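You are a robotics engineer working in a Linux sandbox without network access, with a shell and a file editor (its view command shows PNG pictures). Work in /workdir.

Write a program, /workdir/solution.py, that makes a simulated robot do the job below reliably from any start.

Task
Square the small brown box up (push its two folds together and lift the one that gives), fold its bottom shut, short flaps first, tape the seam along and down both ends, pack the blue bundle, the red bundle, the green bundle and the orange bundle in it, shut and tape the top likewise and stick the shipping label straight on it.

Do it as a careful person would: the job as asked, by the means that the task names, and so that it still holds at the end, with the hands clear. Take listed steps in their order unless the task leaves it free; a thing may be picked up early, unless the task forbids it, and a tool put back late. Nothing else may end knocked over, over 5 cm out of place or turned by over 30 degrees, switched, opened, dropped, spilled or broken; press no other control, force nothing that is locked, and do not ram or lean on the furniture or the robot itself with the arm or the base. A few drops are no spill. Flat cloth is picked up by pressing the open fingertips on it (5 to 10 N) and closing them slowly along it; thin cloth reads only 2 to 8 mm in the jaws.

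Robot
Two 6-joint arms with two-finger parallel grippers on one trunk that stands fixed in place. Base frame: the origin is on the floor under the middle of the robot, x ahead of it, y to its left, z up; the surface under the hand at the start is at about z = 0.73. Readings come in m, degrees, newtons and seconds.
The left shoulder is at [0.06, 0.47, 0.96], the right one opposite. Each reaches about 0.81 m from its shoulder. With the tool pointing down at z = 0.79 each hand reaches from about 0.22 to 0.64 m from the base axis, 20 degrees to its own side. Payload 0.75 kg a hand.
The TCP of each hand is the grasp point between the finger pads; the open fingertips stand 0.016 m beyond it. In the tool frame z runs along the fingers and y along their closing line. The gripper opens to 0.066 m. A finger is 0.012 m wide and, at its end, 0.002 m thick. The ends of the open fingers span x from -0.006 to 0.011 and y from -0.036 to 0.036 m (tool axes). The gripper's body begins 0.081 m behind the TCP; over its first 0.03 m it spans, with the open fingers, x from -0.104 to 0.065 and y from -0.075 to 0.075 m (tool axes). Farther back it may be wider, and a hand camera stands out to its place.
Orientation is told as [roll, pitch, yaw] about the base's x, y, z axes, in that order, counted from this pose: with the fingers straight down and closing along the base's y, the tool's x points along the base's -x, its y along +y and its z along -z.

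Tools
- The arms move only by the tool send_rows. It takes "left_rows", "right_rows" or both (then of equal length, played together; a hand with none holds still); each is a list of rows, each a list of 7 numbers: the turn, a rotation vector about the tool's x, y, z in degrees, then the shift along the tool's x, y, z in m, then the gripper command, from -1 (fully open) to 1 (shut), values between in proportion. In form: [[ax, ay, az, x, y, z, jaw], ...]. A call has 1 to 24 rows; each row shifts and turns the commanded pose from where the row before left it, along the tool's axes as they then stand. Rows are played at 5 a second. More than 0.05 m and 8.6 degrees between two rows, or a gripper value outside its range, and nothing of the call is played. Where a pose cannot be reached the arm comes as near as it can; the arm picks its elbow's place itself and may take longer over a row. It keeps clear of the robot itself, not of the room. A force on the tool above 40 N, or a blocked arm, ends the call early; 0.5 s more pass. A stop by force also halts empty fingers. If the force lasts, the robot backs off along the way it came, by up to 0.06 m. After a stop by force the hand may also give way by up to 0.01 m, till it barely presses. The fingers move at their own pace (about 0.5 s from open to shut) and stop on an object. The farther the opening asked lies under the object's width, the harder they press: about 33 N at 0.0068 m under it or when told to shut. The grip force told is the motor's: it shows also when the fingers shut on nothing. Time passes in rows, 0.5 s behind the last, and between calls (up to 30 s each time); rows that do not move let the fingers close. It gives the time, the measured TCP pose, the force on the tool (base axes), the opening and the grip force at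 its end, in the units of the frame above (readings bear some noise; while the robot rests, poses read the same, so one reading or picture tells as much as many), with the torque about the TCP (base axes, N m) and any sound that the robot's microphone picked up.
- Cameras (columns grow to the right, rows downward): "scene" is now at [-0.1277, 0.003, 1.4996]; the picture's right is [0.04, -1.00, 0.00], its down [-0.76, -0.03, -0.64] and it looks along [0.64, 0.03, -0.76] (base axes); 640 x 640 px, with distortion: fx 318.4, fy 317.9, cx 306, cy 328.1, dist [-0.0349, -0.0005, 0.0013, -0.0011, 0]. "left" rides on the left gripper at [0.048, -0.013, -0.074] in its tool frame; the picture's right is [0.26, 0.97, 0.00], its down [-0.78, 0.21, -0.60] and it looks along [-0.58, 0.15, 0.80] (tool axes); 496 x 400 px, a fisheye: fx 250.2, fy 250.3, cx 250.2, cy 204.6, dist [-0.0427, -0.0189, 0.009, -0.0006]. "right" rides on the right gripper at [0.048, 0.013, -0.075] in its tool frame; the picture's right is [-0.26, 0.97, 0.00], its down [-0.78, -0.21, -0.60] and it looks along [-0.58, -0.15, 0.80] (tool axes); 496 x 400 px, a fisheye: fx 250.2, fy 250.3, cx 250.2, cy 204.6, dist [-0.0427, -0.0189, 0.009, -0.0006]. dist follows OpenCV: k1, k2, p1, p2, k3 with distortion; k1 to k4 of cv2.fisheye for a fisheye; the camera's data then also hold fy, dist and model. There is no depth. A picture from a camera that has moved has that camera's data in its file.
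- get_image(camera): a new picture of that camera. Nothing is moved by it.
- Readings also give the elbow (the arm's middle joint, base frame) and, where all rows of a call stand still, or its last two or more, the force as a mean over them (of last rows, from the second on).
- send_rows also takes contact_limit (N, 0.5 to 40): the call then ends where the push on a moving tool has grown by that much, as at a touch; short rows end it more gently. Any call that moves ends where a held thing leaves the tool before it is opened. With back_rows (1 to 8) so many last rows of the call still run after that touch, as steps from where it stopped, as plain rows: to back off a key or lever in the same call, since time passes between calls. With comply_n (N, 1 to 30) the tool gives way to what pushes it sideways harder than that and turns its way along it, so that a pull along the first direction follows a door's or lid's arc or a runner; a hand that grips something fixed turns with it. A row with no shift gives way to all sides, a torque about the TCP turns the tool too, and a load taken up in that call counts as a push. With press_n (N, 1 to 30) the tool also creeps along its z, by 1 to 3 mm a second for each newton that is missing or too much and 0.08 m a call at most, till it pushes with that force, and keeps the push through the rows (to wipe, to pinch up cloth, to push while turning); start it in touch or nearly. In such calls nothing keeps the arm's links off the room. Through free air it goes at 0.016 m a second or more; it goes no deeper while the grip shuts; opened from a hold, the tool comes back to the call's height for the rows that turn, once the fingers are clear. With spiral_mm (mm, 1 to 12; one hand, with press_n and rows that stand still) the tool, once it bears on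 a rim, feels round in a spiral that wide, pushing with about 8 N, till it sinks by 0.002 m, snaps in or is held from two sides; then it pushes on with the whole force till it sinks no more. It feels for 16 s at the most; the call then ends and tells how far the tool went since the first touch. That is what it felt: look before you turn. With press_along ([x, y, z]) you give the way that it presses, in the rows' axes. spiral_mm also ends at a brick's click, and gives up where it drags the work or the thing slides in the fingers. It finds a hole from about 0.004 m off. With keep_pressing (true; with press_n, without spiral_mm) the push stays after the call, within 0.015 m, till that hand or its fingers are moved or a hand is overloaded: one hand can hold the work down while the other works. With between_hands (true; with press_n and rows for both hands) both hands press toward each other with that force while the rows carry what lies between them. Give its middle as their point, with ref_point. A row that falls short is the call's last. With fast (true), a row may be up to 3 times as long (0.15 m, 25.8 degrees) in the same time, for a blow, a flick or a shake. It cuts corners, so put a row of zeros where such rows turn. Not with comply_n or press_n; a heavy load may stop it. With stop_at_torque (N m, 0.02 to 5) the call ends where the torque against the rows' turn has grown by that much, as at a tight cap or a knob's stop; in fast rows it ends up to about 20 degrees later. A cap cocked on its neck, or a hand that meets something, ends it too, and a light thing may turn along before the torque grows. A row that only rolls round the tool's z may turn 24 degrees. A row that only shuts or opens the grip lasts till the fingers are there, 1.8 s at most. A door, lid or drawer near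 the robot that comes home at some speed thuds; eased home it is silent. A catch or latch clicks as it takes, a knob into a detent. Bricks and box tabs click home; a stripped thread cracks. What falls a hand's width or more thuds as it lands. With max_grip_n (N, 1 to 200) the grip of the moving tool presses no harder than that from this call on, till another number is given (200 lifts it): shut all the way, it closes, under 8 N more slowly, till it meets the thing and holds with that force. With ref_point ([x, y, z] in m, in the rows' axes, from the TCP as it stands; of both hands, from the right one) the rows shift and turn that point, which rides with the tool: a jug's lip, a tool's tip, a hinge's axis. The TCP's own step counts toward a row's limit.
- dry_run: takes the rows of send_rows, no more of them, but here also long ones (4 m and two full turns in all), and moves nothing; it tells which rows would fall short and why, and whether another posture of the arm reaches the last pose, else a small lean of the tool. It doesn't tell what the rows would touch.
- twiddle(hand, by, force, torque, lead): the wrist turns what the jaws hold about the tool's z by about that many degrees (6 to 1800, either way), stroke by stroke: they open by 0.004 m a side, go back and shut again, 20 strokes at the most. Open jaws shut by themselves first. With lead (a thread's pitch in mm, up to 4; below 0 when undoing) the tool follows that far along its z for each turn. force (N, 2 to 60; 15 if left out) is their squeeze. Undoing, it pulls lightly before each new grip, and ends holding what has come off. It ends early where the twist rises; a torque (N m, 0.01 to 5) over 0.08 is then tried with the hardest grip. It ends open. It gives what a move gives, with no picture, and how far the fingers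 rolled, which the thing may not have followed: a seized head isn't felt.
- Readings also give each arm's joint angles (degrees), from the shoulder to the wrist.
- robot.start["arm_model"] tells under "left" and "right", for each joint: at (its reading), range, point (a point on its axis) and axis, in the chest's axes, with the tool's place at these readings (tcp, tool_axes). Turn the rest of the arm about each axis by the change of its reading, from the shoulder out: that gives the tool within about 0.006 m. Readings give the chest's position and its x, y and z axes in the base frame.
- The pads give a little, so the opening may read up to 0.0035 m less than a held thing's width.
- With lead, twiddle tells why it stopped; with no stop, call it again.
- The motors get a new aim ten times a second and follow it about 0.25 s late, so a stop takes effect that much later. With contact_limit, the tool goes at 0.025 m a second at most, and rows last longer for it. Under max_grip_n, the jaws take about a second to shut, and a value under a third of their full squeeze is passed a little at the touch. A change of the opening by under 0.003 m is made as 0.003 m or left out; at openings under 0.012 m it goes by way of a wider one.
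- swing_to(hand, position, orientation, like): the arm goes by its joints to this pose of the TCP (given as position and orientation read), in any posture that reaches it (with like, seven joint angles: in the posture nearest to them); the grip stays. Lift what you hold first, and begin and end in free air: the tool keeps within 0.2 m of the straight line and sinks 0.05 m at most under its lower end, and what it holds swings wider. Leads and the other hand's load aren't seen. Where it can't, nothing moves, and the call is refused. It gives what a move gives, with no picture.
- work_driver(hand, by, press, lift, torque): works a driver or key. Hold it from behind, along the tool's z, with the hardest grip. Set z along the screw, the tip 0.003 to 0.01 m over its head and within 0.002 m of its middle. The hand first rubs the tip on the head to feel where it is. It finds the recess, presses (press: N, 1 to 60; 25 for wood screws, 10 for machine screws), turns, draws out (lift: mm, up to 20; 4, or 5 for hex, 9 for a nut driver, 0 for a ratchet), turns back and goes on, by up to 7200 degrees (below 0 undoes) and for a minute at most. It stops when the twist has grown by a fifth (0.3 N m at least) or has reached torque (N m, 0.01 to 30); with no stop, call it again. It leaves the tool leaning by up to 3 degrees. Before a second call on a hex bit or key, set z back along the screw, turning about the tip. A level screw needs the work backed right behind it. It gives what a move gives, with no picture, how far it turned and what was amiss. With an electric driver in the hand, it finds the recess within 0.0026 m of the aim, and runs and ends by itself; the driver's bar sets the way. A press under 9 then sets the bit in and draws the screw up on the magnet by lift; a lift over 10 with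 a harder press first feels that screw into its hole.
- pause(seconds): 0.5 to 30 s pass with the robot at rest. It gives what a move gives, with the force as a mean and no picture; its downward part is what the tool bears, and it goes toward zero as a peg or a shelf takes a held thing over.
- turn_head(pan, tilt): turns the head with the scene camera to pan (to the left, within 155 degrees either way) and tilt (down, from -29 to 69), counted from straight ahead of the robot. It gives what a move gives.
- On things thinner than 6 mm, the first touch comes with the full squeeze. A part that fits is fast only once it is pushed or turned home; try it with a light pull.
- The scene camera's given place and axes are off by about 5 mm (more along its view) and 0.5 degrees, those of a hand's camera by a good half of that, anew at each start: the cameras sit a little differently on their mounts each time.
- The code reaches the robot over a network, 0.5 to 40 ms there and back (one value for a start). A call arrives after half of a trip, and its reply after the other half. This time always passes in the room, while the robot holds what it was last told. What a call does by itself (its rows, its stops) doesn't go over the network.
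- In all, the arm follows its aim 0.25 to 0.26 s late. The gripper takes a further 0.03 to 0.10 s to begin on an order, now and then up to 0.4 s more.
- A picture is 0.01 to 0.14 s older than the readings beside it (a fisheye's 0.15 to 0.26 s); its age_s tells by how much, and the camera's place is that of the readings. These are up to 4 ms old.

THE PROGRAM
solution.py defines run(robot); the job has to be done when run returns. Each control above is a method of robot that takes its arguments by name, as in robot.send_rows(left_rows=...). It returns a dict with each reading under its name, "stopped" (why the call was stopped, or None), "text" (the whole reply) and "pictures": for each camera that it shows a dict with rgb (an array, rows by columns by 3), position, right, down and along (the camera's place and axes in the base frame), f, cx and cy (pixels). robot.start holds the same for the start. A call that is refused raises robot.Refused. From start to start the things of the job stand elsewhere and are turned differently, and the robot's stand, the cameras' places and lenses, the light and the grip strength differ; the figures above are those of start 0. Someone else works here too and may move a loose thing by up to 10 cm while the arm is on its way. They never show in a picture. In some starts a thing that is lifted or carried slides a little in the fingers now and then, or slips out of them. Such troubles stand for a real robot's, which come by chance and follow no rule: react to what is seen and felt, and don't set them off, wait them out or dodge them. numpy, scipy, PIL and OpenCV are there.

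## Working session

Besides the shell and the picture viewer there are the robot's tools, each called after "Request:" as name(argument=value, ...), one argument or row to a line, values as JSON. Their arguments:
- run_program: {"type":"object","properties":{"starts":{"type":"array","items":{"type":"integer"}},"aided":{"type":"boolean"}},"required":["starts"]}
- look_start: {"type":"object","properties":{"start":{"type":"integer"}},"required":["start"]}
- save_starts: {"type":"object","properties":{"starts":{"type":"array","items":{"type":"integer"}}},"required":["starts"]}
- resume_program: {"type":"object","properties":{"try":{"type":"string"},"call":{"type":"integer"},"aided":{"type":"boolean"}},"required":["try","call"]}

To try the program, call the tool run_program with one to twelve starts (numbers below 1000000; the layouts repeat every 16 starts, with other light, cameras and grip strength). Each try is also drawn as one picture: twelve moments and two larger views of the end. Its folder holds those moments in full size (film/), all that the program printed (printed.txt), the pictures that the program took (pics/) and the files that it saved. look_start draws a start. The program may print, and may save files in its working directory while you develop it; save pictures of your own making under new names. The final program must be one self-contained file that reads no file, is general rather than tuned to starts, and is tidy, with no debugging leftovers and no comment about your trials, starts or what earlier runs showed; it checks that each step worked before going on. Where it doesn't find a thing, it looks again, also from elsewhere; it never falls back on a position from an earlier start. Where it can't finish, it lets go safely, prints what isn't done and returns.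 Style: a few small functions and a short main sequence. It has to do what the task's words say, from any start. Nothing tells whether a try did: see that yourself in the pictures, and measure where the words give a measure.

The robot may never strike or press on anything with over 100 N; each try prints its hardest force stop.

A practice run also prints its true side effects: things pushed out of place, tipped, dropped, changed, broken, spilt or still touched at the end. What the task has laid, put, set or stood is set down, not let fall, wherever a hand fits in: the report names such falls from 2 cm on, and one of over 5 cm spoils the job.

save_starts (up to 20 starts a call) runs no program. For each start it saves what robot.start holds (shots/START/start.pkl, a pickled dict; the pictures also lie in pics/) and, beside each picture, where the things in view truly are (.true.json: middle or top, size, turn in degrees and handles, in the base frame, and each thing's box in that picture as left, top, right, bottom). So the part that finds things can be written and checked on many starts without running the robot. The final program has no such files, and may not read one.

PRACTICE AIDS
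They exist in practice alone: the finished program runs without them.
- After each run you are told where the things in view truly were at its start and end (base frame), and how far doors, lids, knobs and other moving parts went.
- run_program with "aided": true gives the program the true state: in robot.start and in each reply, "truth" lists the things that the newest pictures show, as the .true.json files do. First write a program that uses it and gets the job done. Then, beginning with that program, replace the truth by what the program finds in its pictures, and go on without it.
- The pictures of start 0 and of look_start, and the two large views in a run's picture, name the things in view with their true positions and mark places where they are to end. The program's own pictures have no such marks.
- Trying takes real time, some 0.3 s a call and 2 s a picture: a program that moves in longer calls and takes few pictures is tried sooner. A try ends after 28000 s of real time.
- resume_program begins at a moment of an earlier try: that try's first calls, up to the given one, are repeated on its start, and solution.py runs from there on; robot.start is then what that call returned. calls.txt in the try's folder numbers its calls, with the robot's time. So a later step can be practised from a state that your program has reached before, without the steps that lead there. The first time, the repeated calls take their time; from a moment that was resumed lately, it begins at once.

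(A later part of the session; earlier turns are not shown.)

```bash
cd /workdir; ls; ls dev; wc -l dev/*.py
```

```text
__pycache__
dev
pics
runs
shots
solution.py
start0
base.py
build.sh
crop.py
devtools.py
exp
fake.py
find.py
last.sh
layouts.py
mont.py
motion.py
off.py
old
reach.py
s1.py
s2.py
see.py
see.sh
steps.py
t1.py
t2.py
trace.py
vision.py
  121 dev/base.py
   12 dev/crop.py
   58 dev/devtools.py
   53 dev/fake.py
  182 dev/find.py
   36 dev/layouts.py
   18 dev/mont.py
  264 dev/motion.py
   45 dev/off.py
   29 dev/reach.py
  289 dev/s1.py
  442 dev/s2.py
    8 dev/see.py
  244 dev/steps.py
    9 dev/t1.py
    8 dev/t2.py
   48 dev/trace.py
  180 dev/vision.py
 2046 total
```

```bash
cd /workdir; cat dev/base.py dev/motion.py
```

```text
from types import SimpleNamespace

import cv2
import numpy as np
from scipy.ndimage import convolve1d
from scipy.spatial.transform import Rotation as Rot

HANDS = ("left", "right")
DOWN = np.diag([-1.0, 1.0, -1.0])
X, Y, Z = np.eye(3)


def unit(v):
    v = np.asarray(v, float)
    return v / np.linalg.norm(v)


def turned(vector):
    return cv2.Rodrigues(np.asarray(vector, float))[0]


def rot(axis, deg):
    return turned(unit(axis) * np.radians(deg))


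def pose(p=(0, 0, 0), R=None):
    T = np.eye(4)
    T[:3, 3] = p
    if R is not None:
        T[:3, :3] = R
    return T


def inv(T):
    return pose(-T[:3, :3].T @ T[:3, 3], T[:3, :3].T)


def at(T, p):
    return np.asarray(p, float) @ T[:3, :3].T + T[:3, 3]


def shifted(T, d):
    return pose(T[:3, 3] + d, T[:3, :3])


def rpy(o):
    return Rot.from_euler("xyz", o, degrees=True).as_matrix() @ DOWN


def angles(R):
    return Rot.from_matrix(R @ DOWN).as_euler("xyz", degrees=True)


def rotvec(R):
    return cv2.Rodrigues(R)[0].ravel()


def aim(z, x=None, y=None):
    """Tool axes with the fingers along z and the x or y axis as near as can be to the one given."""
    z = unit(z)
    x = np.cross(y, z) if x is None else np.asarray(x, float) - z * np.dot(x, z)
    x = unit(x)
    return np.column_stack([x, np.cross(z, x), z])


def heading(T):
    return np.degrees(np.arctan2(T[1, 0], T[0, 0]))


def blend(A, B, s):
    turn = turned(s * rotvec(A[:3, :3].T @ B[:3, :3]))
    return pose(A[:3, 3] + s * (B[:3, 3] - A[:3, 3]), A[:3, :3] @ turn)


def gap(A, B):
    return np.linalg.norm(A[:3, 3] - B[:3, 3]), np.degrees(np.linalg.norm(rotvec(A[:3, :3].T @ B[:3, :3])))


UPPER, FORE, HAND_LENGTH, KINK = np.hypot(0.3, 0.06), 0.3, 0.2, np.degrees(np.arctan2(0.06, 0.3))
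LIMITS = np.array([[-175, 175], [-104, 70], [20, 178], [-175, 175], [-105, 126], [-175, 175]], float)
SIDE = {"left": -1, "right": 1}


def shoulder(h):
    return np.array([0.06, -0.47 * SIDE[h], 0.96])


def links(h, q):
    """Points and axes of the six joints, and the tool's pose, at these joint angles."""
    s = SIDE[h]
    R1 = rot(Z, s * q[0])
    R2 = R1 @ rot(Y, q[1])
    elbow = shoulder(h) + R2 @ [0.06, 0, 0.3]
    R3 = R2 @ rot(Y, q[2])
    wrist = elbow + FORE * R3[:, 2]
    R4 = R3 @ rot(Z, s * q[3])
    R5 = R4 @ rot(Y, q[4])
    R6 = R5 @ rot(Z, s * q[5])
    points = np.array([shoulder(h), shoulder(h), elbow, wrist, wrist, wrist])
    axes = np.array([s * Z, R1[:, 1], R1[:, 1], s * R3[:, 2], R4[:, 1], s * R5[:, 2]])
    return points, axes, pose(wrist + HAND_LENGTH * R6[:, 2], R6)


def postures(h, T):
    """Joint angles with the elbow up that put the tool at T: the two ways of the wrist."""
    s = SIDE[h]
    w = T[:3, 3] - HAND_LENGTH * T[:3, 2] - shoulder(h)
    d = np.linalg.norm(w)
    c = (d * d - UPPER ** 2 - FORE ** 2) / (2 * UPPER * FORE)
    if abs(c) >= 1:
        return []
    bend = np.arccos(c)
    lean = np.arctan2(np.hypot(w[0], w[1]), w[2]) - np.arctan2(FORE * np.sin(bend), UPPER + FORE * c)
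    q1, q2, q3 = np.degrees(np.arctan2(w[1], w[0])), np.degrees(lean) - KINK, np.degrees(bend) + KINK
    M = (rot(Z, q1) @ rot(Y, q2 + q3)).T @ T[:3, :3]
    a, b, g = np.degrees([np.arctan2(M[1, 2], M[0, 2]), np.arccos(np.clip(M[2, 2], -1, 1)), np.arctan2(M[2, 1], -M[2, 0])])
    return [np.array([s * q1, q2, q3, wrap(s * (a + k)), sign * b, wrap(s * (g + k))]) for k, sign in ((0, 1), (180, -1))]


def wrap(deg, period=360.0):
    return (deg + period / 2) % period - period / 2


MOST_LEAD = np.array([2.5, 1.0, 1.0, 1.5, 1.2, 1.0])
GIVE = np.array([0.73, 0.22, 0.25, 1.2, 0.6, 2.5])


class Failed(Exception):
    """A step that could not be done."""


def weight(h, q):
    """The moment of the arm's own weight about each joint, in units of its own."""
    points, axes, T = links(h, q)
    masses = ((0.9, points[2], 1), (1.0, points[3], 2), (1.2, points[3] + 0.1 * T[:3, 2], 5))
    return sum(m * np.einsum("ij,ij->i", np.cross(c - points, -Z), axes) * (np.arange(6) <= last) for m, c, last in masses)


def lag(h, q, way):
    """How far each joint comes to rest behind its command, after moving this way."""
    g = weight(h, q)
    return way * np.array([0.3, 0.08 + 0.55 * abs(g[1]), 0.46, 0.17, 0.14, 0.28]) - g * [0, 1.03, 0.85, 4.2, 3.5, 0]


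def along(way, s):
    i = min(int(s), len(way) - 2)
    return blend(way[i], way[i + 1], s - i)


def branch(h, way, near=None):
    """The degrees left to the joints' limits along a way, and the posture to begin it in."""
    path = [along(way, s) for s in np.linspace(0, len(way) - 1, 6 * len(way) - 5)] if len(way) > 1 else way
    found = [postures(h, T) for T in path]
    if not all(found):
        return -99.0, None
    ranked = []
    for first in found[0]:
        qs = [first]
        for options in found[1:]:
            qs.append(min((qs[-1] + wrap(q - qs[-1]) for q in options), key=lambda q: np.abs(q - qs[-1]).sum()))
        room = np.minimum(qs - LIMITS[:, 0], LIMITS[:, 1] - qs).min()
        ranked.append((min(room, 12) - (0 if near is None else np.abs(first - near).sum() / 500), room, first))
    return max(ranked, key=lambda b: b[0])[1:]


def corners(*spans):
    return np.array(np.meshgrid(*spans)).reshape(3, -1).T


HAND = np.vstack([corners((-0.003, 0.009), (-0.036, 0.036), 0.017), corners((-0.026, 0.028), (-0.059, 0.059), -0.045),
                  corners((-0.035, 0.02), (-0.075, 0.075), (-0.1, -0.068)), corners((-0.11, -0.06), (-0.022, 0.022), (-0.135, -0.09)),
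                  corners(0.062, (-0.03, 0.03), (-0.09, -0.065)), corners((-0.04, 0.04), (-0.04, 0.04), -0.23)])
REACH = 0.585
PARKED = np.array([0.0, -11, 104, 0, 87, 0])


class Arm:
    def __init__(self, name):
        self.name = name
        self.jaw = self.told_jaw = -1.0
        self.way, self.offset = np.zeros((2, 6))
        self.held, self.clear = np.zeros((0, 3)), 0.965
        self.reset(None, None, None)

    def true(self, q):
        return links(self.name, q + self.offset)[2]

    def correct(self, offset):
        self.offset = offset
        self.goal = self.true(self.q)

    def lowest(self, T):
        return at(T, np.vstack([HAND, self.held]))[:, 2].min()

    def aloft(self, T):
        """T, raised till the hand is above everything on the table, and drawn in if the arm is too short for that."""
        T = shifted(T, max(0, self.clear - self.lowest(T)) * Z)
        out = at(T, -HAND_LENGTH * Z) - shoulder(self.name)
        spare = np.sqrt(max(REACH ** 2 - out[2] ** 2, 0)) / np.hypot(*out[:2]) - 1
        return shifted(T, min(spare, 0) * out * [1, 1, 0])

    def solve(self, T, near):
        found = postures(self.name, T)
        if not found:
            raise Failed(f"the {self.name} hand does not reach {np.round(T[:3, 3], 3)}")
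        return min((q - self.offset for q in found), key=lambda q: np.abs(q - near).sum())

    def follow(self, path):
        qs = [self.q]
        for T in path:
            qs.append(self.solve(T, qs[-1]))
        return np.array(qs[1:])

    def commands(self, path):
        """The poses to command for a path, with the joints' friction, sag and give under the load allowed for."""
        qs, told = self.follow(path), [self.told]
        for i, q in enumerate(qs, 1):
            points, axes, T = links(self.name, q)
            load, trim = (old + (new - old) * i / len(qs) for old, new in zip(self.lead, (self.load, self.trim)))
            give = GIVE * np.einsum("ij,ij->i", np.cross(T[:3, 3] - points, load), axes)
            self.way, self.q = np.clip(self.way + (q - self.q) / 0.2, -1, 1), q
            told.append(links(self.name, q + lag(self.name, q, self.way) + trim + give)[2])
        self.goal, self.told, self.lead = path[-1], told[-1], (self.load, self.trim)
        return told

    def reset(self, q, goal, told):
        self.q, self.goal, self.told = q, goal, told
        self.lead = self.load, self.trim = np.zeros(3), np.zeros(6)


def row(A, B, jaw):
    step = inv(A) @ B
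    return [*map(float, np.degrees(rotvec(step[:3, :3]))), *map(float, step[:3, 3]), float(jaw)]


class Rig:
    """The robot with what its hands were last told."""

    def __init__(self, robot):
        self.robot = robot
        self.read = dict(robot.start)
        self.arm, self.mount = {h: Arm(h) for h in HANDS}, {}

    def call(self, name, **args):
        reply = getattr(self.robot, name)(**args)
        if name != "dry_run":
            self.read.update(reply)
        return reply

    def reading(self, h):
        return pose(self.read[h + "_position"], rpy(self.read[h + "_orientation"]))

    def joints(self, h):
        coarse = np.delete(self.read[h + "_joint angles"], 2)
        fine = [q for q in postures(h, self.reading(h)) if np.abs(q - coarse).max() < 0.5]
        return fine[0] if fine else coarse

    def pose(self, h):
        return self.arm[h].true(self.joints(h))

    def goal(self, h):
        return self.arm[h].goal

    def force(self, h):
        return np.array(self.read[h + "_contact_force"])

    def opening(self, h):
        return self.read[h + "_opening"]

    def picture(self, camera):
        return self.call("get_image", camera=camera)["pictures"][camera]

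    def swing(self, h, q):
        """Goes to a posture by the joints, through free air; this also makes the commanded pose known."""
        arm, now = self.arm[h], self.joints(h)
        way = np.clip((q - now) / 2, -1, 1)
        told = links(h, q + lag(h, q, way))[2]
        try:
            stopped = self.call("swing_to", hand=h, position=told[:3, 3].tolist(), orientation=angles(told[:3, :3]).tolist(),
                                like=np.insert(q, 2, 0).tolist())["stopped"]
        except self.robot.Refused:
            if arm.goal is None:
                raise
            return self.move(**{h: [arm.true(p) for p in np.linspace(now, q, 25)[1:]]})
        arm.way = way
        arm.reset(q, arm.true(q), told)
        return stopped

    def travel(self, h, q):
        """Raises the hand and swings it to a posture, turning the wrist off to the side where it would dip."""
        arm = self.arm[h]
        if arm.goal is not None and arm.lowest(arm.goal) < arm.clear - 0.005:
            self.relax(h)
            self.move(**{h: arm.aloft(arm.goal)})
        now = self.joints(h)
        old, new = (np.r_[PARKED[:3], p[3:]] for p in (now, q))
        for route in ([now, q], [now, new, q], [now, old, q], [now, old, new, q]):
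            if min(arm.lowest(arm.true(p)) for a, b in zip(route, route[1:]) for p in np.linspace(a, b, 15)) > arm.clear - 0.02:
                break
        for a, b in zip(route, route[1:]):
            for p in np.linspace(a, b, int(np.abs(b - a)[:5].max() / 65) + 2)[1:]:
                if self.swing(h, p):
                    raise Failed(f"the {h} arm met something")

    def enter(self, h, way, like=None):
        """Comes down on the first pose of a way, in the posture that can follow all of it."""
        above = self.arm[h].aloft(way[0])
        room, q = branch(h, [above] + way, self.joints(h) if like is None else like)
        if room < 0:
            raise Failed(f"the {h} arm cannot follow its way")
        self.travel(h, q - self.arm[h].offset)
        if gap(above, way[0])[0] > 0.001:
            self.move(**{h: way[0]})

    def play(self, paths, **options):
        """Sends rows that take the hands through the poses of their paths; tells why it stopped, if it did."""
        told = {h: self.arm[h].commands(path) for h, path in paths.items()}
        sizes = np.max([[np.max(np.divide(gap(A, B), [0.048, 8.3])) for A, B in zip(t, t[1:])] for t in told.values()], axis=0)
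        marks = np.concatenate([[0]] + [i + np.linspace(0, 1, int(size) + 2)[1:] for i, size in enumerate(sizes)])
        jaws = {h: np.linspace(self.arm[h].told_jaw, self.arm[h].jaw, len(marks)) for h in paths}
        for first in range(0, len(marks) - 1, 24):
            line = {h: [along(t, s) for s in marks[first:first + 25]] for h, t in told.items()}
            rows = {h + "_rows": list(map(row, poses, poses[1:], jaws[h][first + 1:])) for h, poses in line.items()}
            reply = self.call("send_rows", **rows, **options)
            stopped = reply["stopped"] or ("out of reach" if "out of reach" in reply["text"] else None)
            for h in paths:
                self.arm[h].told_jaw = self.arm[h].jaw
                if stopped:
                    self.halted(h, line[h] if "row's line" in stopped else None)
            if stopped:
                return stopped
        return None

    def halted(self, h, line):
        arm, q = self.arm[h], self.joints(h)
        now = links(h, q + lag(h, q, 0))[2]
        if line:
            marks = [blend(A, B, s) for A, B in zip(line, line[1:]) for s in np.linspace(0, 1, 40)]
            now = min(marks, key=lambda T: np.dot(gap(T, now), [1, 0.001]))
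        arm.reset(q, self.pose(h), now)

    def move(self, speed=0.18, spin=35.0, options=None, **ways):
        """Takes the hands through their waypoints together."""
        ways = {h: [self.goal(h)] + (list(w) if isinstance(w, list) else [w]) for h, w in ways.items()}
        legs = max(len(w) for w in ways.values()) - 1
        ways = {h: w + [w[-1]] * (legs + 1 - len(w)) for h, w in ways.items()}
        marks = np.linspace(0, legs, legs * max(1, 24 // legs) + 1)
        cost = np.full(len(marks) - 1, 1e-6)
        for h, w in ways.items():
            path = [along(w, s) for s in marks]
            turns = np.abs(np.diff(self.arm[h].follow(path), axis=0)).max(axis=1)
            cost = np.max([cost, turns / 60, *(np.array([gap(A, B) for A, B in zip(path, path[1:])]) / [speed, spin]).T], axis=0)
        clock = np.concatenate([[0], np.cumsum(cost)])
        where = np.interp(np.linspace(0, clock[-1], int(np.ceil(clock[-1] * 5)) + 1)[1:], clock, marks)
        return self.play({h: [along(w, s) for s in where] for h, w in ways.items()}, **(options or {}))

    def settle(self, *hands, within=0.0015, tries=3):
        """Trims the joints till the hands, in free air, rest at their goals."""
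        for _ in range(tries):
            off = [h for h in hands if np.dot(gap(self.pose(h), self.goal(h)), [1, 0.001]) > within]
            if not off:
                return
            for h in off:
                arm = self.arm[h]
                miss = arm.q - self.joints(h)
                arm.way = np.where(np.abs(miss) > 0.12, np.clip(arm.way + np.sign(miss), -1, 1), arm.way)
                arm.trim = np.clip(arm.trim + 0.8 * miss, -3, 3)
            self.play({h: [self.goal(h)] for h in off})

    def insist(self, *hands, gain=0.8):
        """Makes up for the joints' give under a load, from the next move on."""
        for h in hands:
            arm = self.arm[h]
            arm.trim = np.clip(arm.trim + gain * (arm.q - self.joints(h)), -MOST_LEAD, MOST_LEAD)

    def relax(self, *hands):
        for h in hands:
            self.arm[h].trim, self.arm[h].load = np.zeros(6), np.zeros(3)

    def grip(self, force=200, **jaws):
        for h, jaw in jaws.items():
            self.arm[h].jaw = self.arm[h].told_jaw = jaw
        rows = {h + "_rows": [[0.0] * 6 + [float(jaw)]] for h, jaw in jaws.items()}
        for _ in range(2):
            self.call("send_rows", max_grip_n=force, **rows)
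```

```bash
cd /workdir; cat dev/vision.py dev/find.py
```

```text
def ramp(value, low, high):
    return np.clip((value - low) / (high - low), 0, 1)


def warm(r, g, b):
    hue = (g - b) / np.maximum(r - b, 1)
    return (r - b) / (r + 120) * ramp(hue, 0.15, 0.3) * ramp(hue, 1.3, 1.05) * (1 + ramp(g, 225, 255))


LIKENESS = {
    "card": lambda r, g, b: ramp(warm(r, g, b), 0.08, 0.36),
    "orange": lambda r, g, b: ramp(warm(r, g, b), 0.2, 0.48),
    "red": lambda r, g, b: ramp((r - 2 * g + b) / (r + 20), 0.05, 0.45) * (r > b),
    "green": lambda r, g, b: ramp((g - r) / (g + 20), -0.03, 0.2) * (g > b),
    "blue": lambda r, g, b: ramp((b - r) / (b + 20), 0.0, 0.35),
    "white": lambda r, g, b: ramp(cv2.morphologyEx(g, cv2.MORPH_CLOSE, np.ones((5, 5))), 90, 255),
}


class View:
    """A picture with its camera."""

    def __init__(self, name, shot):
        self.name, self.fisheye, self.dist = name, shot["model"] == "fisheye", np.array(shot["dist"], float)
        self.tone, self.maps = cv2.GaussianBlur(shot["rgb"].astype(np.float32), (0, 0), 0.7), {}
        self.focus, self.centre = np.array([shot["f"], shot["fy"]]), np.array([shot["cx"], shot["cy"]])
        self.T = pose(shot["position"], aim(shot["along"], x=shot["right"]))

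    def like(self, colour):
        if colour not in self.maps:
            self.maps[colour] = LIKENESS[colour](*cv2.split(self.tone + 1)).astype(np.float32)
        return self.maps[colour]

    def pixels(self, points, T=None):
        c, k = at(inv(self.T if T is None else T), points), self.dist
        x, y, off = c[..., 0], c[..., 1], np.hypot(c[..., 0], c[..., 1]) + 1e-12
        if self.fisheye:
            t = np.minimum(np.arctan2(off, c[..., 2]), 1.45)
            s = t * np.polyval([*k[3::-1], 1], t * t) / off
            return np.stack([x * s, y * s], -1) * self.focus + self.centre
        u, v = np.array([x, y]) / np.maximum(c[..., 2], 0.5 * off)
        r = u * u + v * v
        s = np.polyval([k[4], k[1], k[0], 1], r) + 2 * (k[2] * v + k[3] * u)
        return np.stack([u * s + k[3] * r, v * s + k[2] * r], -1) * self.focus + self.centre

    def sample(self, image, points):
        return sample(image, self.pixels(points))


def sample(image, pixels):
    """The image's values at these places; naught outside of it."""
    flat = pixels.reshape(-1, 2).astype(np.float32)
    grid = np.vstack([flat, np.zeros((-len(flat) % 512, 2), np.float32)]).reshape(-1, 512, 2)
    out = cv2.remap(image, grid, None, cv2.INTER_LINEAR).reshape((-1,) + image.shape[2:])
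    return out[:len(flat)].reshape(pixels.shape[:-1] + image.shape[2:])


def placed(T, blocks):
    """Shapes are lists of blocks, each a pose and three half sizes."""
    return [(T @ B, half) for B, half in blocks]


def depths(blocks, eye, rays):
    """How far each ray goes till it meets a block."""
    nearest = np.full(len(rays), np.inf)
    for B, half in blocks:
        o, d = at(inv(B), eye), rays @ B[:3, :3] + 1e-12
        middle, reach = (-o / d).T, np.abs(half / d).T
        enter, leave = (middle - reach).max(axis=0), (middle + reach).min(axis=0)
        nearest = np.where((enter < leave) & (enter > 0), np.minimum(nearest, enter), nearest)
    return nearest


def spots(blocks, index, local):
    T = np.array([B for B, _ in blocks])[index]
    return np.einsum("nij,nj->ni", T[:, :3, :3], local) + T[:, :3, 3]


def ribs(blocks, step):
    """Points along the blocks' edges: the block, the place in it, and the edge's direction."""
    index, local, run = [], [], []
    for i, (B, half) in enumerate(blocks):
        for axis in range(3):
            count = int(2 * half[axis] / step + 0.5)
            if count:
                local.append(np.roll(corners((np.arange(count) + 0.5) * 2 / count - 1, (-1, 1), (-1, 1)), axis, axis=1) * half)
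                index += [i] * 4 * count
                run += [B[:3, axis]] * 4 * count
    return np.array(index), np.vstack(local), np.array(run)


def outline(blocks, eye, others=(), step=0.01):
    """The points of the blocks' outline as seen from the eye, each with the direction out of it."""
    index, local, run = ribs(blocks, step)
    rays = spots(blocks, index, local) - eye
    far = np.linalg.norm(rays, axis=1)
    rays, side = rays / far[:, None], np.cross(run, rays)
    side /= np.linalg.norm(side, axis=1, keepdims=True) + 1e-9
    a, b = (depths(blocks, eye, rays + k * side) for k in (3e-4, -3e-4))
    side *= np.where(np.isinf(a), 1, -1)[:, None]
    keep = (np.isinf(a) != np.isinf(b)) & (np.abs(np.minimum(a, b) - far) < 0.01)
    index, local, side, rays, far = (v[keep] for v in (index, local, side, rays, far))
    keep = np.isinf(depths(blocks, eye, rays + 0.015 * side)) & (depths(others, eye, rays + 0.01 * side) > far)
    return index[keep], local[keep], side[keep]


def edges(view, T, colour, blocks, others, reach):
    """Where, within reach (pixels) of the blocks' outline, the picture steps from the thing's colour to another."""
    index, local, side = outline(blocks, T[:3, 3], others)
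    if not len(index):
        return (index, local, local[:, :2], local[:, :2]), 0
    points = spots(blocks, index, local)
    px = view.pixels(points, T)
    normal = view.pixels(points + 0.001 * side, T) - px
    normal /= np.linalg.norm(normal, axis=1, keepdims=True) + 1e-9
    offsets = np.arange(-reach - 5, reach + 5.1, 0.5)
    line = px[:, None] + offsets[:, None] * normal[:, None]
    like, tone = sample(view.like(colour), line), sample(view.tone, line)
    step = convolve1d(like, np.r_[-np.ones(8), 0, np.ones(8)] / 8, axis=1)
    change = np.linalg.norm(np.gradient(tone, axis=1), axis=2)
    score = np.maximum(step, 0) * change * np.exp(-(offsets / reach) ** 2)
    rows, k = np.arange(len(px)), score[:, 10:-10].argmax(axis=1) + 10
    around = k[:, None] + np.arange(-4, 5)
    weights = change[rows[:, None], around] ** 2 + 1e-9
    target = px + normal * ((offsets[around] * weights).sum(axis=1) / weights.sum(axis=1))[:, None]
    inner, outer = tone[rows, k - 7].max(axis=1), tone[rows, k + 7].max(axis=1)
    shown = (inner > 45) & (outer > (10 if colour == "white" else 0.6 * inner))
    keep = shown & (step[rows, k] > 0.15)
    return (index[keep], local[keep], normal[keep], target[keep]), shown.sum()


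def fit(model, guess, spread, views, colour, reaches, others=(), cameras=None):
    """Adjusts a model's numbers till its outline lies on the pictures' edges; also tells what share of it does."""
    names = sorted({view.name for view in views})
    count, cameras = len(guess), cameras or (lambda p: [view.T for view in views])
    guess, spread = np.r_[guess, [0.4] * len(names)], np.r_[spread, [0.5] * len(names)]
    p = guess

    def misses(p):
        blocks, bleed = model(p[:count]), dict(zip(names, p[count:]))
        return np.concatenate([((view.pixels(spots(blocks, index, local), T) - target) * normal).sum(axis=1) - bleed[view.name]
                               for view, T, (index, local, normal, target) in zip(views, cameras(p[:count]), found)])
    for reach in reaches:
        blocks = model(p[:count])
        found, shown = zip(*(edges(view, T, colour, blocks, others, reach) for view, T in zip(views, cameras(p[:count]))))
        r = misses(p)
        J = np.column_stack([(misses(p + 0.01 * d) - r) / 0.01 for d in np.diag(spread)])
        for _ in range(3):
            w = 1 / (1 + (4 * r / reach) ** 2) / (0.5 * reach) ** 2
            p = p - spread * np.linalg.solve(J.T @ (w[:, None] * J) + np.eye(len(p)), J.T @ (w * r) + (p - guess) / spread)
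            r = misses(p)
    return p[:count], np.sum(np.abs(r) < 1.5) / max(sum(shown), 25)


def slid(T, x, y, turn):
    """T, shifted on the table and turned about the upright through it."""
    return pose(T[:3, 3] + [x, y, 0], rot(Z, turn) @ T[:3, :3])


def search(view, colour, blocks, T, reach, turn, step):
    """Where near T, on a grid, the blocks' outline parts their colour from the rest best."""
    ticks = np.arange(-int(reach / step), int(reach / step) + 1) * step
    shifts, like, best = corners(ticks, ticks, 0), cv2.blur(view.like(colour), (3, 3)), (-np.inf, T)
    for angle in np.arange(-turn, turn + 1, 6):
        shape = placed(slid(T, 0, 0, angle), blocks)
        index, local, side = outline(shape, view.T[:3, 3], step=2.5 * step)
        points = spots(shape, index, local) + shifts[:, None]
        score = np.tanh(5 * (view.sample(like, points - step * side) - view.sample(like, points + step * side))).mean(axis=1)
        if score.max() > best[0]:
            best = score.max(), slid(T, *shifts[score.argmax(), :2], angle)
    return best[1]


def place_of(views, colour, blocks, T, reach, turn, step):
    """The pose of a thing that rests on the table near T, and how well it fits."""
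    T = search(views[0], colour, blocks, T, reach, turn, step)
    p, share = fit(lambda p: placed(slid(T, *p), blocks), [0, 0, 0], [0.02, 0.02, 8], views, colour, (8, 5, 3, 2))
    return slid(T, *p), share


TABLE, CARD, FLAP = 0.73, 0.0035, 0.082
HALF, HINGE = np.array([0.11, 0.0825]), (0.057, 0.061)
SHORT, LONG = 0, 1
LID, FOLD = HINGE[LONG] + CARD / 2, HALF.sum()
BUNDLE = np.array([0.147, 0.037, 0.1])
COLOURS = ("blue", "red", "green", "orange")
LABEL = [(pose(), np.array([0.057, 0.038, 0.0003]))]
FEEDER = [(pose([0.028, 0, -0.0375]), np.array([0.061, 0.06, 0.0375]))] + LABEL
HANDLE = [(pose([-0.09, -0.017, 0]), np.array([0.063, 0.011, 0.016]))]
HUB = [(pose([0.04, 0.01, 0.025], rot(Z, a)), np.array([0.037, 0.0066, 0.001])) for a in range(0, 180, 20)]
GUN = HANDLE + [(pose([0.04, 0.01, 0]), np.array([0.052, 0.052, 0.029])), (pose([0.075, -0.035, 0]), np.array([0.079, 0.028, 0.029]))]
SURVEY = np.array([[-4, -29, 142, 64, 60, 48], [54, 11, 88, 0, 49, -30], [76, 22, 70, -24, 94, 33], [8, 31, 57, 30, 107, -42], PARKED], float)
OVER_BUNDLES = np.array([[-11, -2, 100, 30, 79, -102], [30, 23, 65, -9, 95, -60], [49, 36, 43, -27, 113, 128], PARKED], float)


def panels(opening, upper, lower):
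    """The box's walls and flaps as blocks in its own frame."""
    slant, blocks = rot(Z, opening) @ X, []
    for i, (kind, side) in enumerate(((SHORT, 1), (SHORT, -1), (LONG, 1), (LONG, -1))):
        run, centre = ((slant, HALF[0] * X), (-X, HALF[1] * slant))[kind]
        R = aim(Z, y=side * np.cross(run, Z))
        middle = side * centre + R[:, 1] * CARD / 2
        blocks.append((pose(middle, R), np.array([HALF[1 - kind], CARD / 2, HINGE[kind]])))
        for end, flaps in ((1, upper), (-1, lower)):
            F = R @ rot(X, end * flaps[i])
            blocks.append((pose(middle + end * (HINGE[kind] * Z + FLAP / 2 * F[:, 2]), F), np.array([HALF[1 - kind] - 0.002, CARD / 2, FLAP / 2])))
    return blocks


class Box:
    """The box at rest on the table: the angle between its walls and those of its flaps, in the order +x, -x, +y, -y.

    Its x runs along the seam to the left, its z through the upper end, which faces the robot while the box lies."""

    def __init__(self, T, opening=90.0, upper=(0,) * 4, lower=(0,) * 4):
        self.opening, self.upper, self.lower = opening, np.array(upper, float), np.array(lower, float)
        self.shape = panels(opening, self.upper, self.lower)
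        self.T = shifted(T, (TABLE - min(B[2, 3] - np.abs(B[2, :3]) @ half for B, half in placed(T, self.shape))) * Z)
        self.blocks = placed(self.T, self.shape)

    def but(self, **changes):
        return Box(**{"T": self.T, "opening": self.opening, "upper": self.upper, "lower": self.lower, **changes})


def lying(x, y, az=90):
    return pose([x, y, TABLE], rot(Z, az) @ rot(X, -90))


def look(rig, *cameras):
    rig.call("pause", seconds=0.5)
    views = [View(name, rig.call("get_image", camera=name)["pictures"][name]) for name in cameras]
    for view in views:
        if view.name in HANDS:
            view.q = rig.joints(view.name)
            view.T = rig.pose(view.name) @ rig.mount.setdefault(view.name, inv(rig.reading(view.name)) @ view.T)
        else:
            view.T = rig.mount.setdefault(view.name, view.T)
    return views


def survey(rig, h, stations):
    views = []
    for q in stations:
        rig.travel(h, q)
        views += look(rig, h)
    return views


def twist(v):
    return pose(v[:3], turned(np.radians(v[3:])))


def find_box(views, box, reach=0.12, turn=24):
    """The box as it is seen round about where it is thought to be, and what share of its outline fits."""
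    def adjusted(T):
        def changed(p):
            return Box(slid(T, *p[:3]), box.opening + p[3], box.upper + p[4:], box.lower)
        spread = [0.02, 0.02, 8] + [1e-3 if box.opening < 5 else 5] * 5
        p, share = fit(lambda p: changed(p).blocks, np.zeros(8), spread, views, "card", (8, 5, 3, 2))
        return changed(p), share
    return max(map(adjusted, (box.T, search(views[0], "card", box.shape, box.T, reach, turn, 0.012))), key=lambda found: found[1])


def calibrate(rig, views, box):
    """Finds the joints' offsets and the cameras' places from pictures of the flat box, and corrects the views."""
    def settings(p):
        return {"scene": (None, rig.mount["scene"] @ twist(p[3:9])), "left": (p[9:15], rig.mount["left"] @ twist(p[15:21])),
                "right": (p[21:27], rig.mount["right"] @ twist(p[27:33]))}

    def cameras(p):
        now = settings(p)
        return [links(v.name, v.q + now[v.name][0])[2] @ now[v.name][1] if v.name in HANDS else now[v.name][1] for v in views]
    spread = [0.02, 0.02, 4] + [0.004, 0.004, 0.007, 0.5, 0.5, 0.5] + 2 * [1.5, 0.6, 0.6, 4, 3, 4, 0.003, 0.003, 0.003, 0.3, 0.3, 0.3]
    p, share = fit(lambda p: placed(slid(box.T, *p[:3]), box.shape), np.zeros(33), spread, views, "card", (30, 20, 10, 5, 3, 2), cameras=cameras)
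    if share < 0.6:
        return None
    for view, T in zip(views, cameras(p)):
        view.T = T
    for name, (offset, mount) in settings(p).items():
        rig.mount[name] = mount
        if name in HANDS:
            rig.arm[name].correct(offset)
    return box.but(T=slid(box.T, *p[:3]))


def plan(z, cell):
    """A level grid over the table's left half."""
    x, y = np.meshgrid(np.arange(0.15, 0.85, cell), np.arange(-0.1, 0.7, cell), indexing="ij")
    return np.dstack([x, y, np.full(x.shape, z)])


def table_corner(view):
    """The x of the table's near edge and the y of its left edge."""
    grid = plan(TABLE, 0.004)
    grey = view.sample(view.tone[..., 1], grid)
    top = grey > 0.72 * np.percentile(grey[20:, :120], 70)
    near = grid[np.argmax(top[:, 40:125], axis=0), 0, 0]
    left = grid[0, -1 - np.argmax(top[45:160, ::-1], axis=1), 1]
    return np.median(near), np.median(left)


def wires(views):
    """How much of the bindings' fine dark pattern the views show at the height of the bundles' tops."""
    grid, found, told = plan(TABLE + BUNDLE[2], 0.002), 0, 0.1
    for view in views:
        tone = view.sample(view.tone, grid)
        grey = tone.max(axis=2)
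        paper = cv2.morphologyEx(grey, cv2.MORPH_CLOSE, np.ones((5, 5)))
        seen = view.sample(cv2.erode(cv2.dilate(view.tone.max(axis=2), np.ones((9, 9))), np.ones((13, 13))), grid) > 80
        trust = seen * ((view.T[2, 3] - grid[..., 2]) / np.linalg.norm(grid - view.T[:3, 3], axis=2)) ** 3
        found = found + trust * ramp((paper - grey) / (paper + 20), 0.01, 0.12) * ramp(tone.min(axis=2) / (grey + 1), 0.65, 0.8) * (paper > 90)
        told = told + trust
    return (found / told).astype(np.float32)


def frame(half, step):
    """Points just inside of a rectangle and just outside of it."""
    ticks = np.array([[a, b] for t in np.linspace(-0.85, 0.85, 5) for a, b in ((t, 1), (t, -1), (1, t), (-1, t))])
    return np.array([ticks * (half - step), ticks * (half + step)])


def likely_bundles(views, pattern, middle, reach, turns, step):
    """For each colour the best score on a grid of poses, and that pose."""
    ticks = np.arange(-reach, reach + step / 2, step)
    places, pattern = middle + corners(ticks, ticks, 0), cv2.GaussianBlur(pattern, (0, 0), step / 0.004)
    colours = [np.dstack([view.like(colour) for colour in COLOURS]) for view in views]
    face = np.insert(frame(BUNDLE[::2] / 2, max(step, 0.004)), 1, 0, axis=2)
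    rows, rim = corners(np.linspace(-0.07, 0.07, 15), (-0.012, 0, 0.012), 0), np.insert(frame(BUNDLE[:2] / 2, 0.003 + step / 2)[1], 2, 0, axis=1)
    scores = []
    for R in (rot(Z, turn) for turn in turns):
        on, off = (sample(pattern, ((places[:, None] + p @ R.T)[..., 1::-1] - [-0.1, 0.15]) / 0.002).mean(axis=1) for p in (rows, rim))
        covers = 0
        for view, like in zip(views, colours):
            near = places + np.sign((view.T[:3, 3] - places) @ R[:, 1])[:, None] * R[:, 1] * BUNDLE[1] / 2
            covers = covers + np.tanh(3 * -np.diff(view.sample(like, near[:, None, None] + face @ R.T), axis=1)[:, 0]).mean(axis=1)
        scores.append((0.15 + on - 0.7 * off)[:, None] * np.maximum(covers / len(views) + 0.05, 0))
    best = [np.unravel_index(s.argmax(), s.shape) + (s.max(),) for s in np.moveaxis(scores, 2, 0)]
    return {colour: (pose(places[j], rot(Z, turns[i])), score) for colour, (i, j, score) in zip(COLOURS, best)}


def bundle_near(views, pattern, colour, T):
    for reach, turn, step in ((0.02, 3, 0.004), (0.0045, 1, 0.0015)):
        T, score = likely_bundles(views, pattern, T[:3, 3], reach, heading(T) + turn * np.arange(-4, 5), step)[colour]
    return T, score


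def find_bundles(views, colours):
    """The poses of these bundles, where they stand on the table, each with its score."""
    pattern = wires(views)
    rough = likely_bundles(views, pattern, np.array([0.5, 0.3, TABLE + BUNDLE[2] / 2]), 0.3, np.arange(0, 180, 12), 0.012)
    return {colour: bundle_near(views, pattern, colour, rough[colour][0]) for colour in colours}


def find_label(views, near=None):
    """The label on its feeder; its x points from the free end to the other."""
    return place_of(views, "white", LABEL, *((pose([0.48, -0.32, 0.805]), 0.2, 42) if near is None else (near, 0.12, 24)), 0.008)


def find_gun(views, near=None):
    return place_of(views, "red", HANDLE + HUB, *((pose([0.46, -0.45, 0.759]), 0.2, 60) if near is None else (near, 0.12, 30)), 0.008)
```

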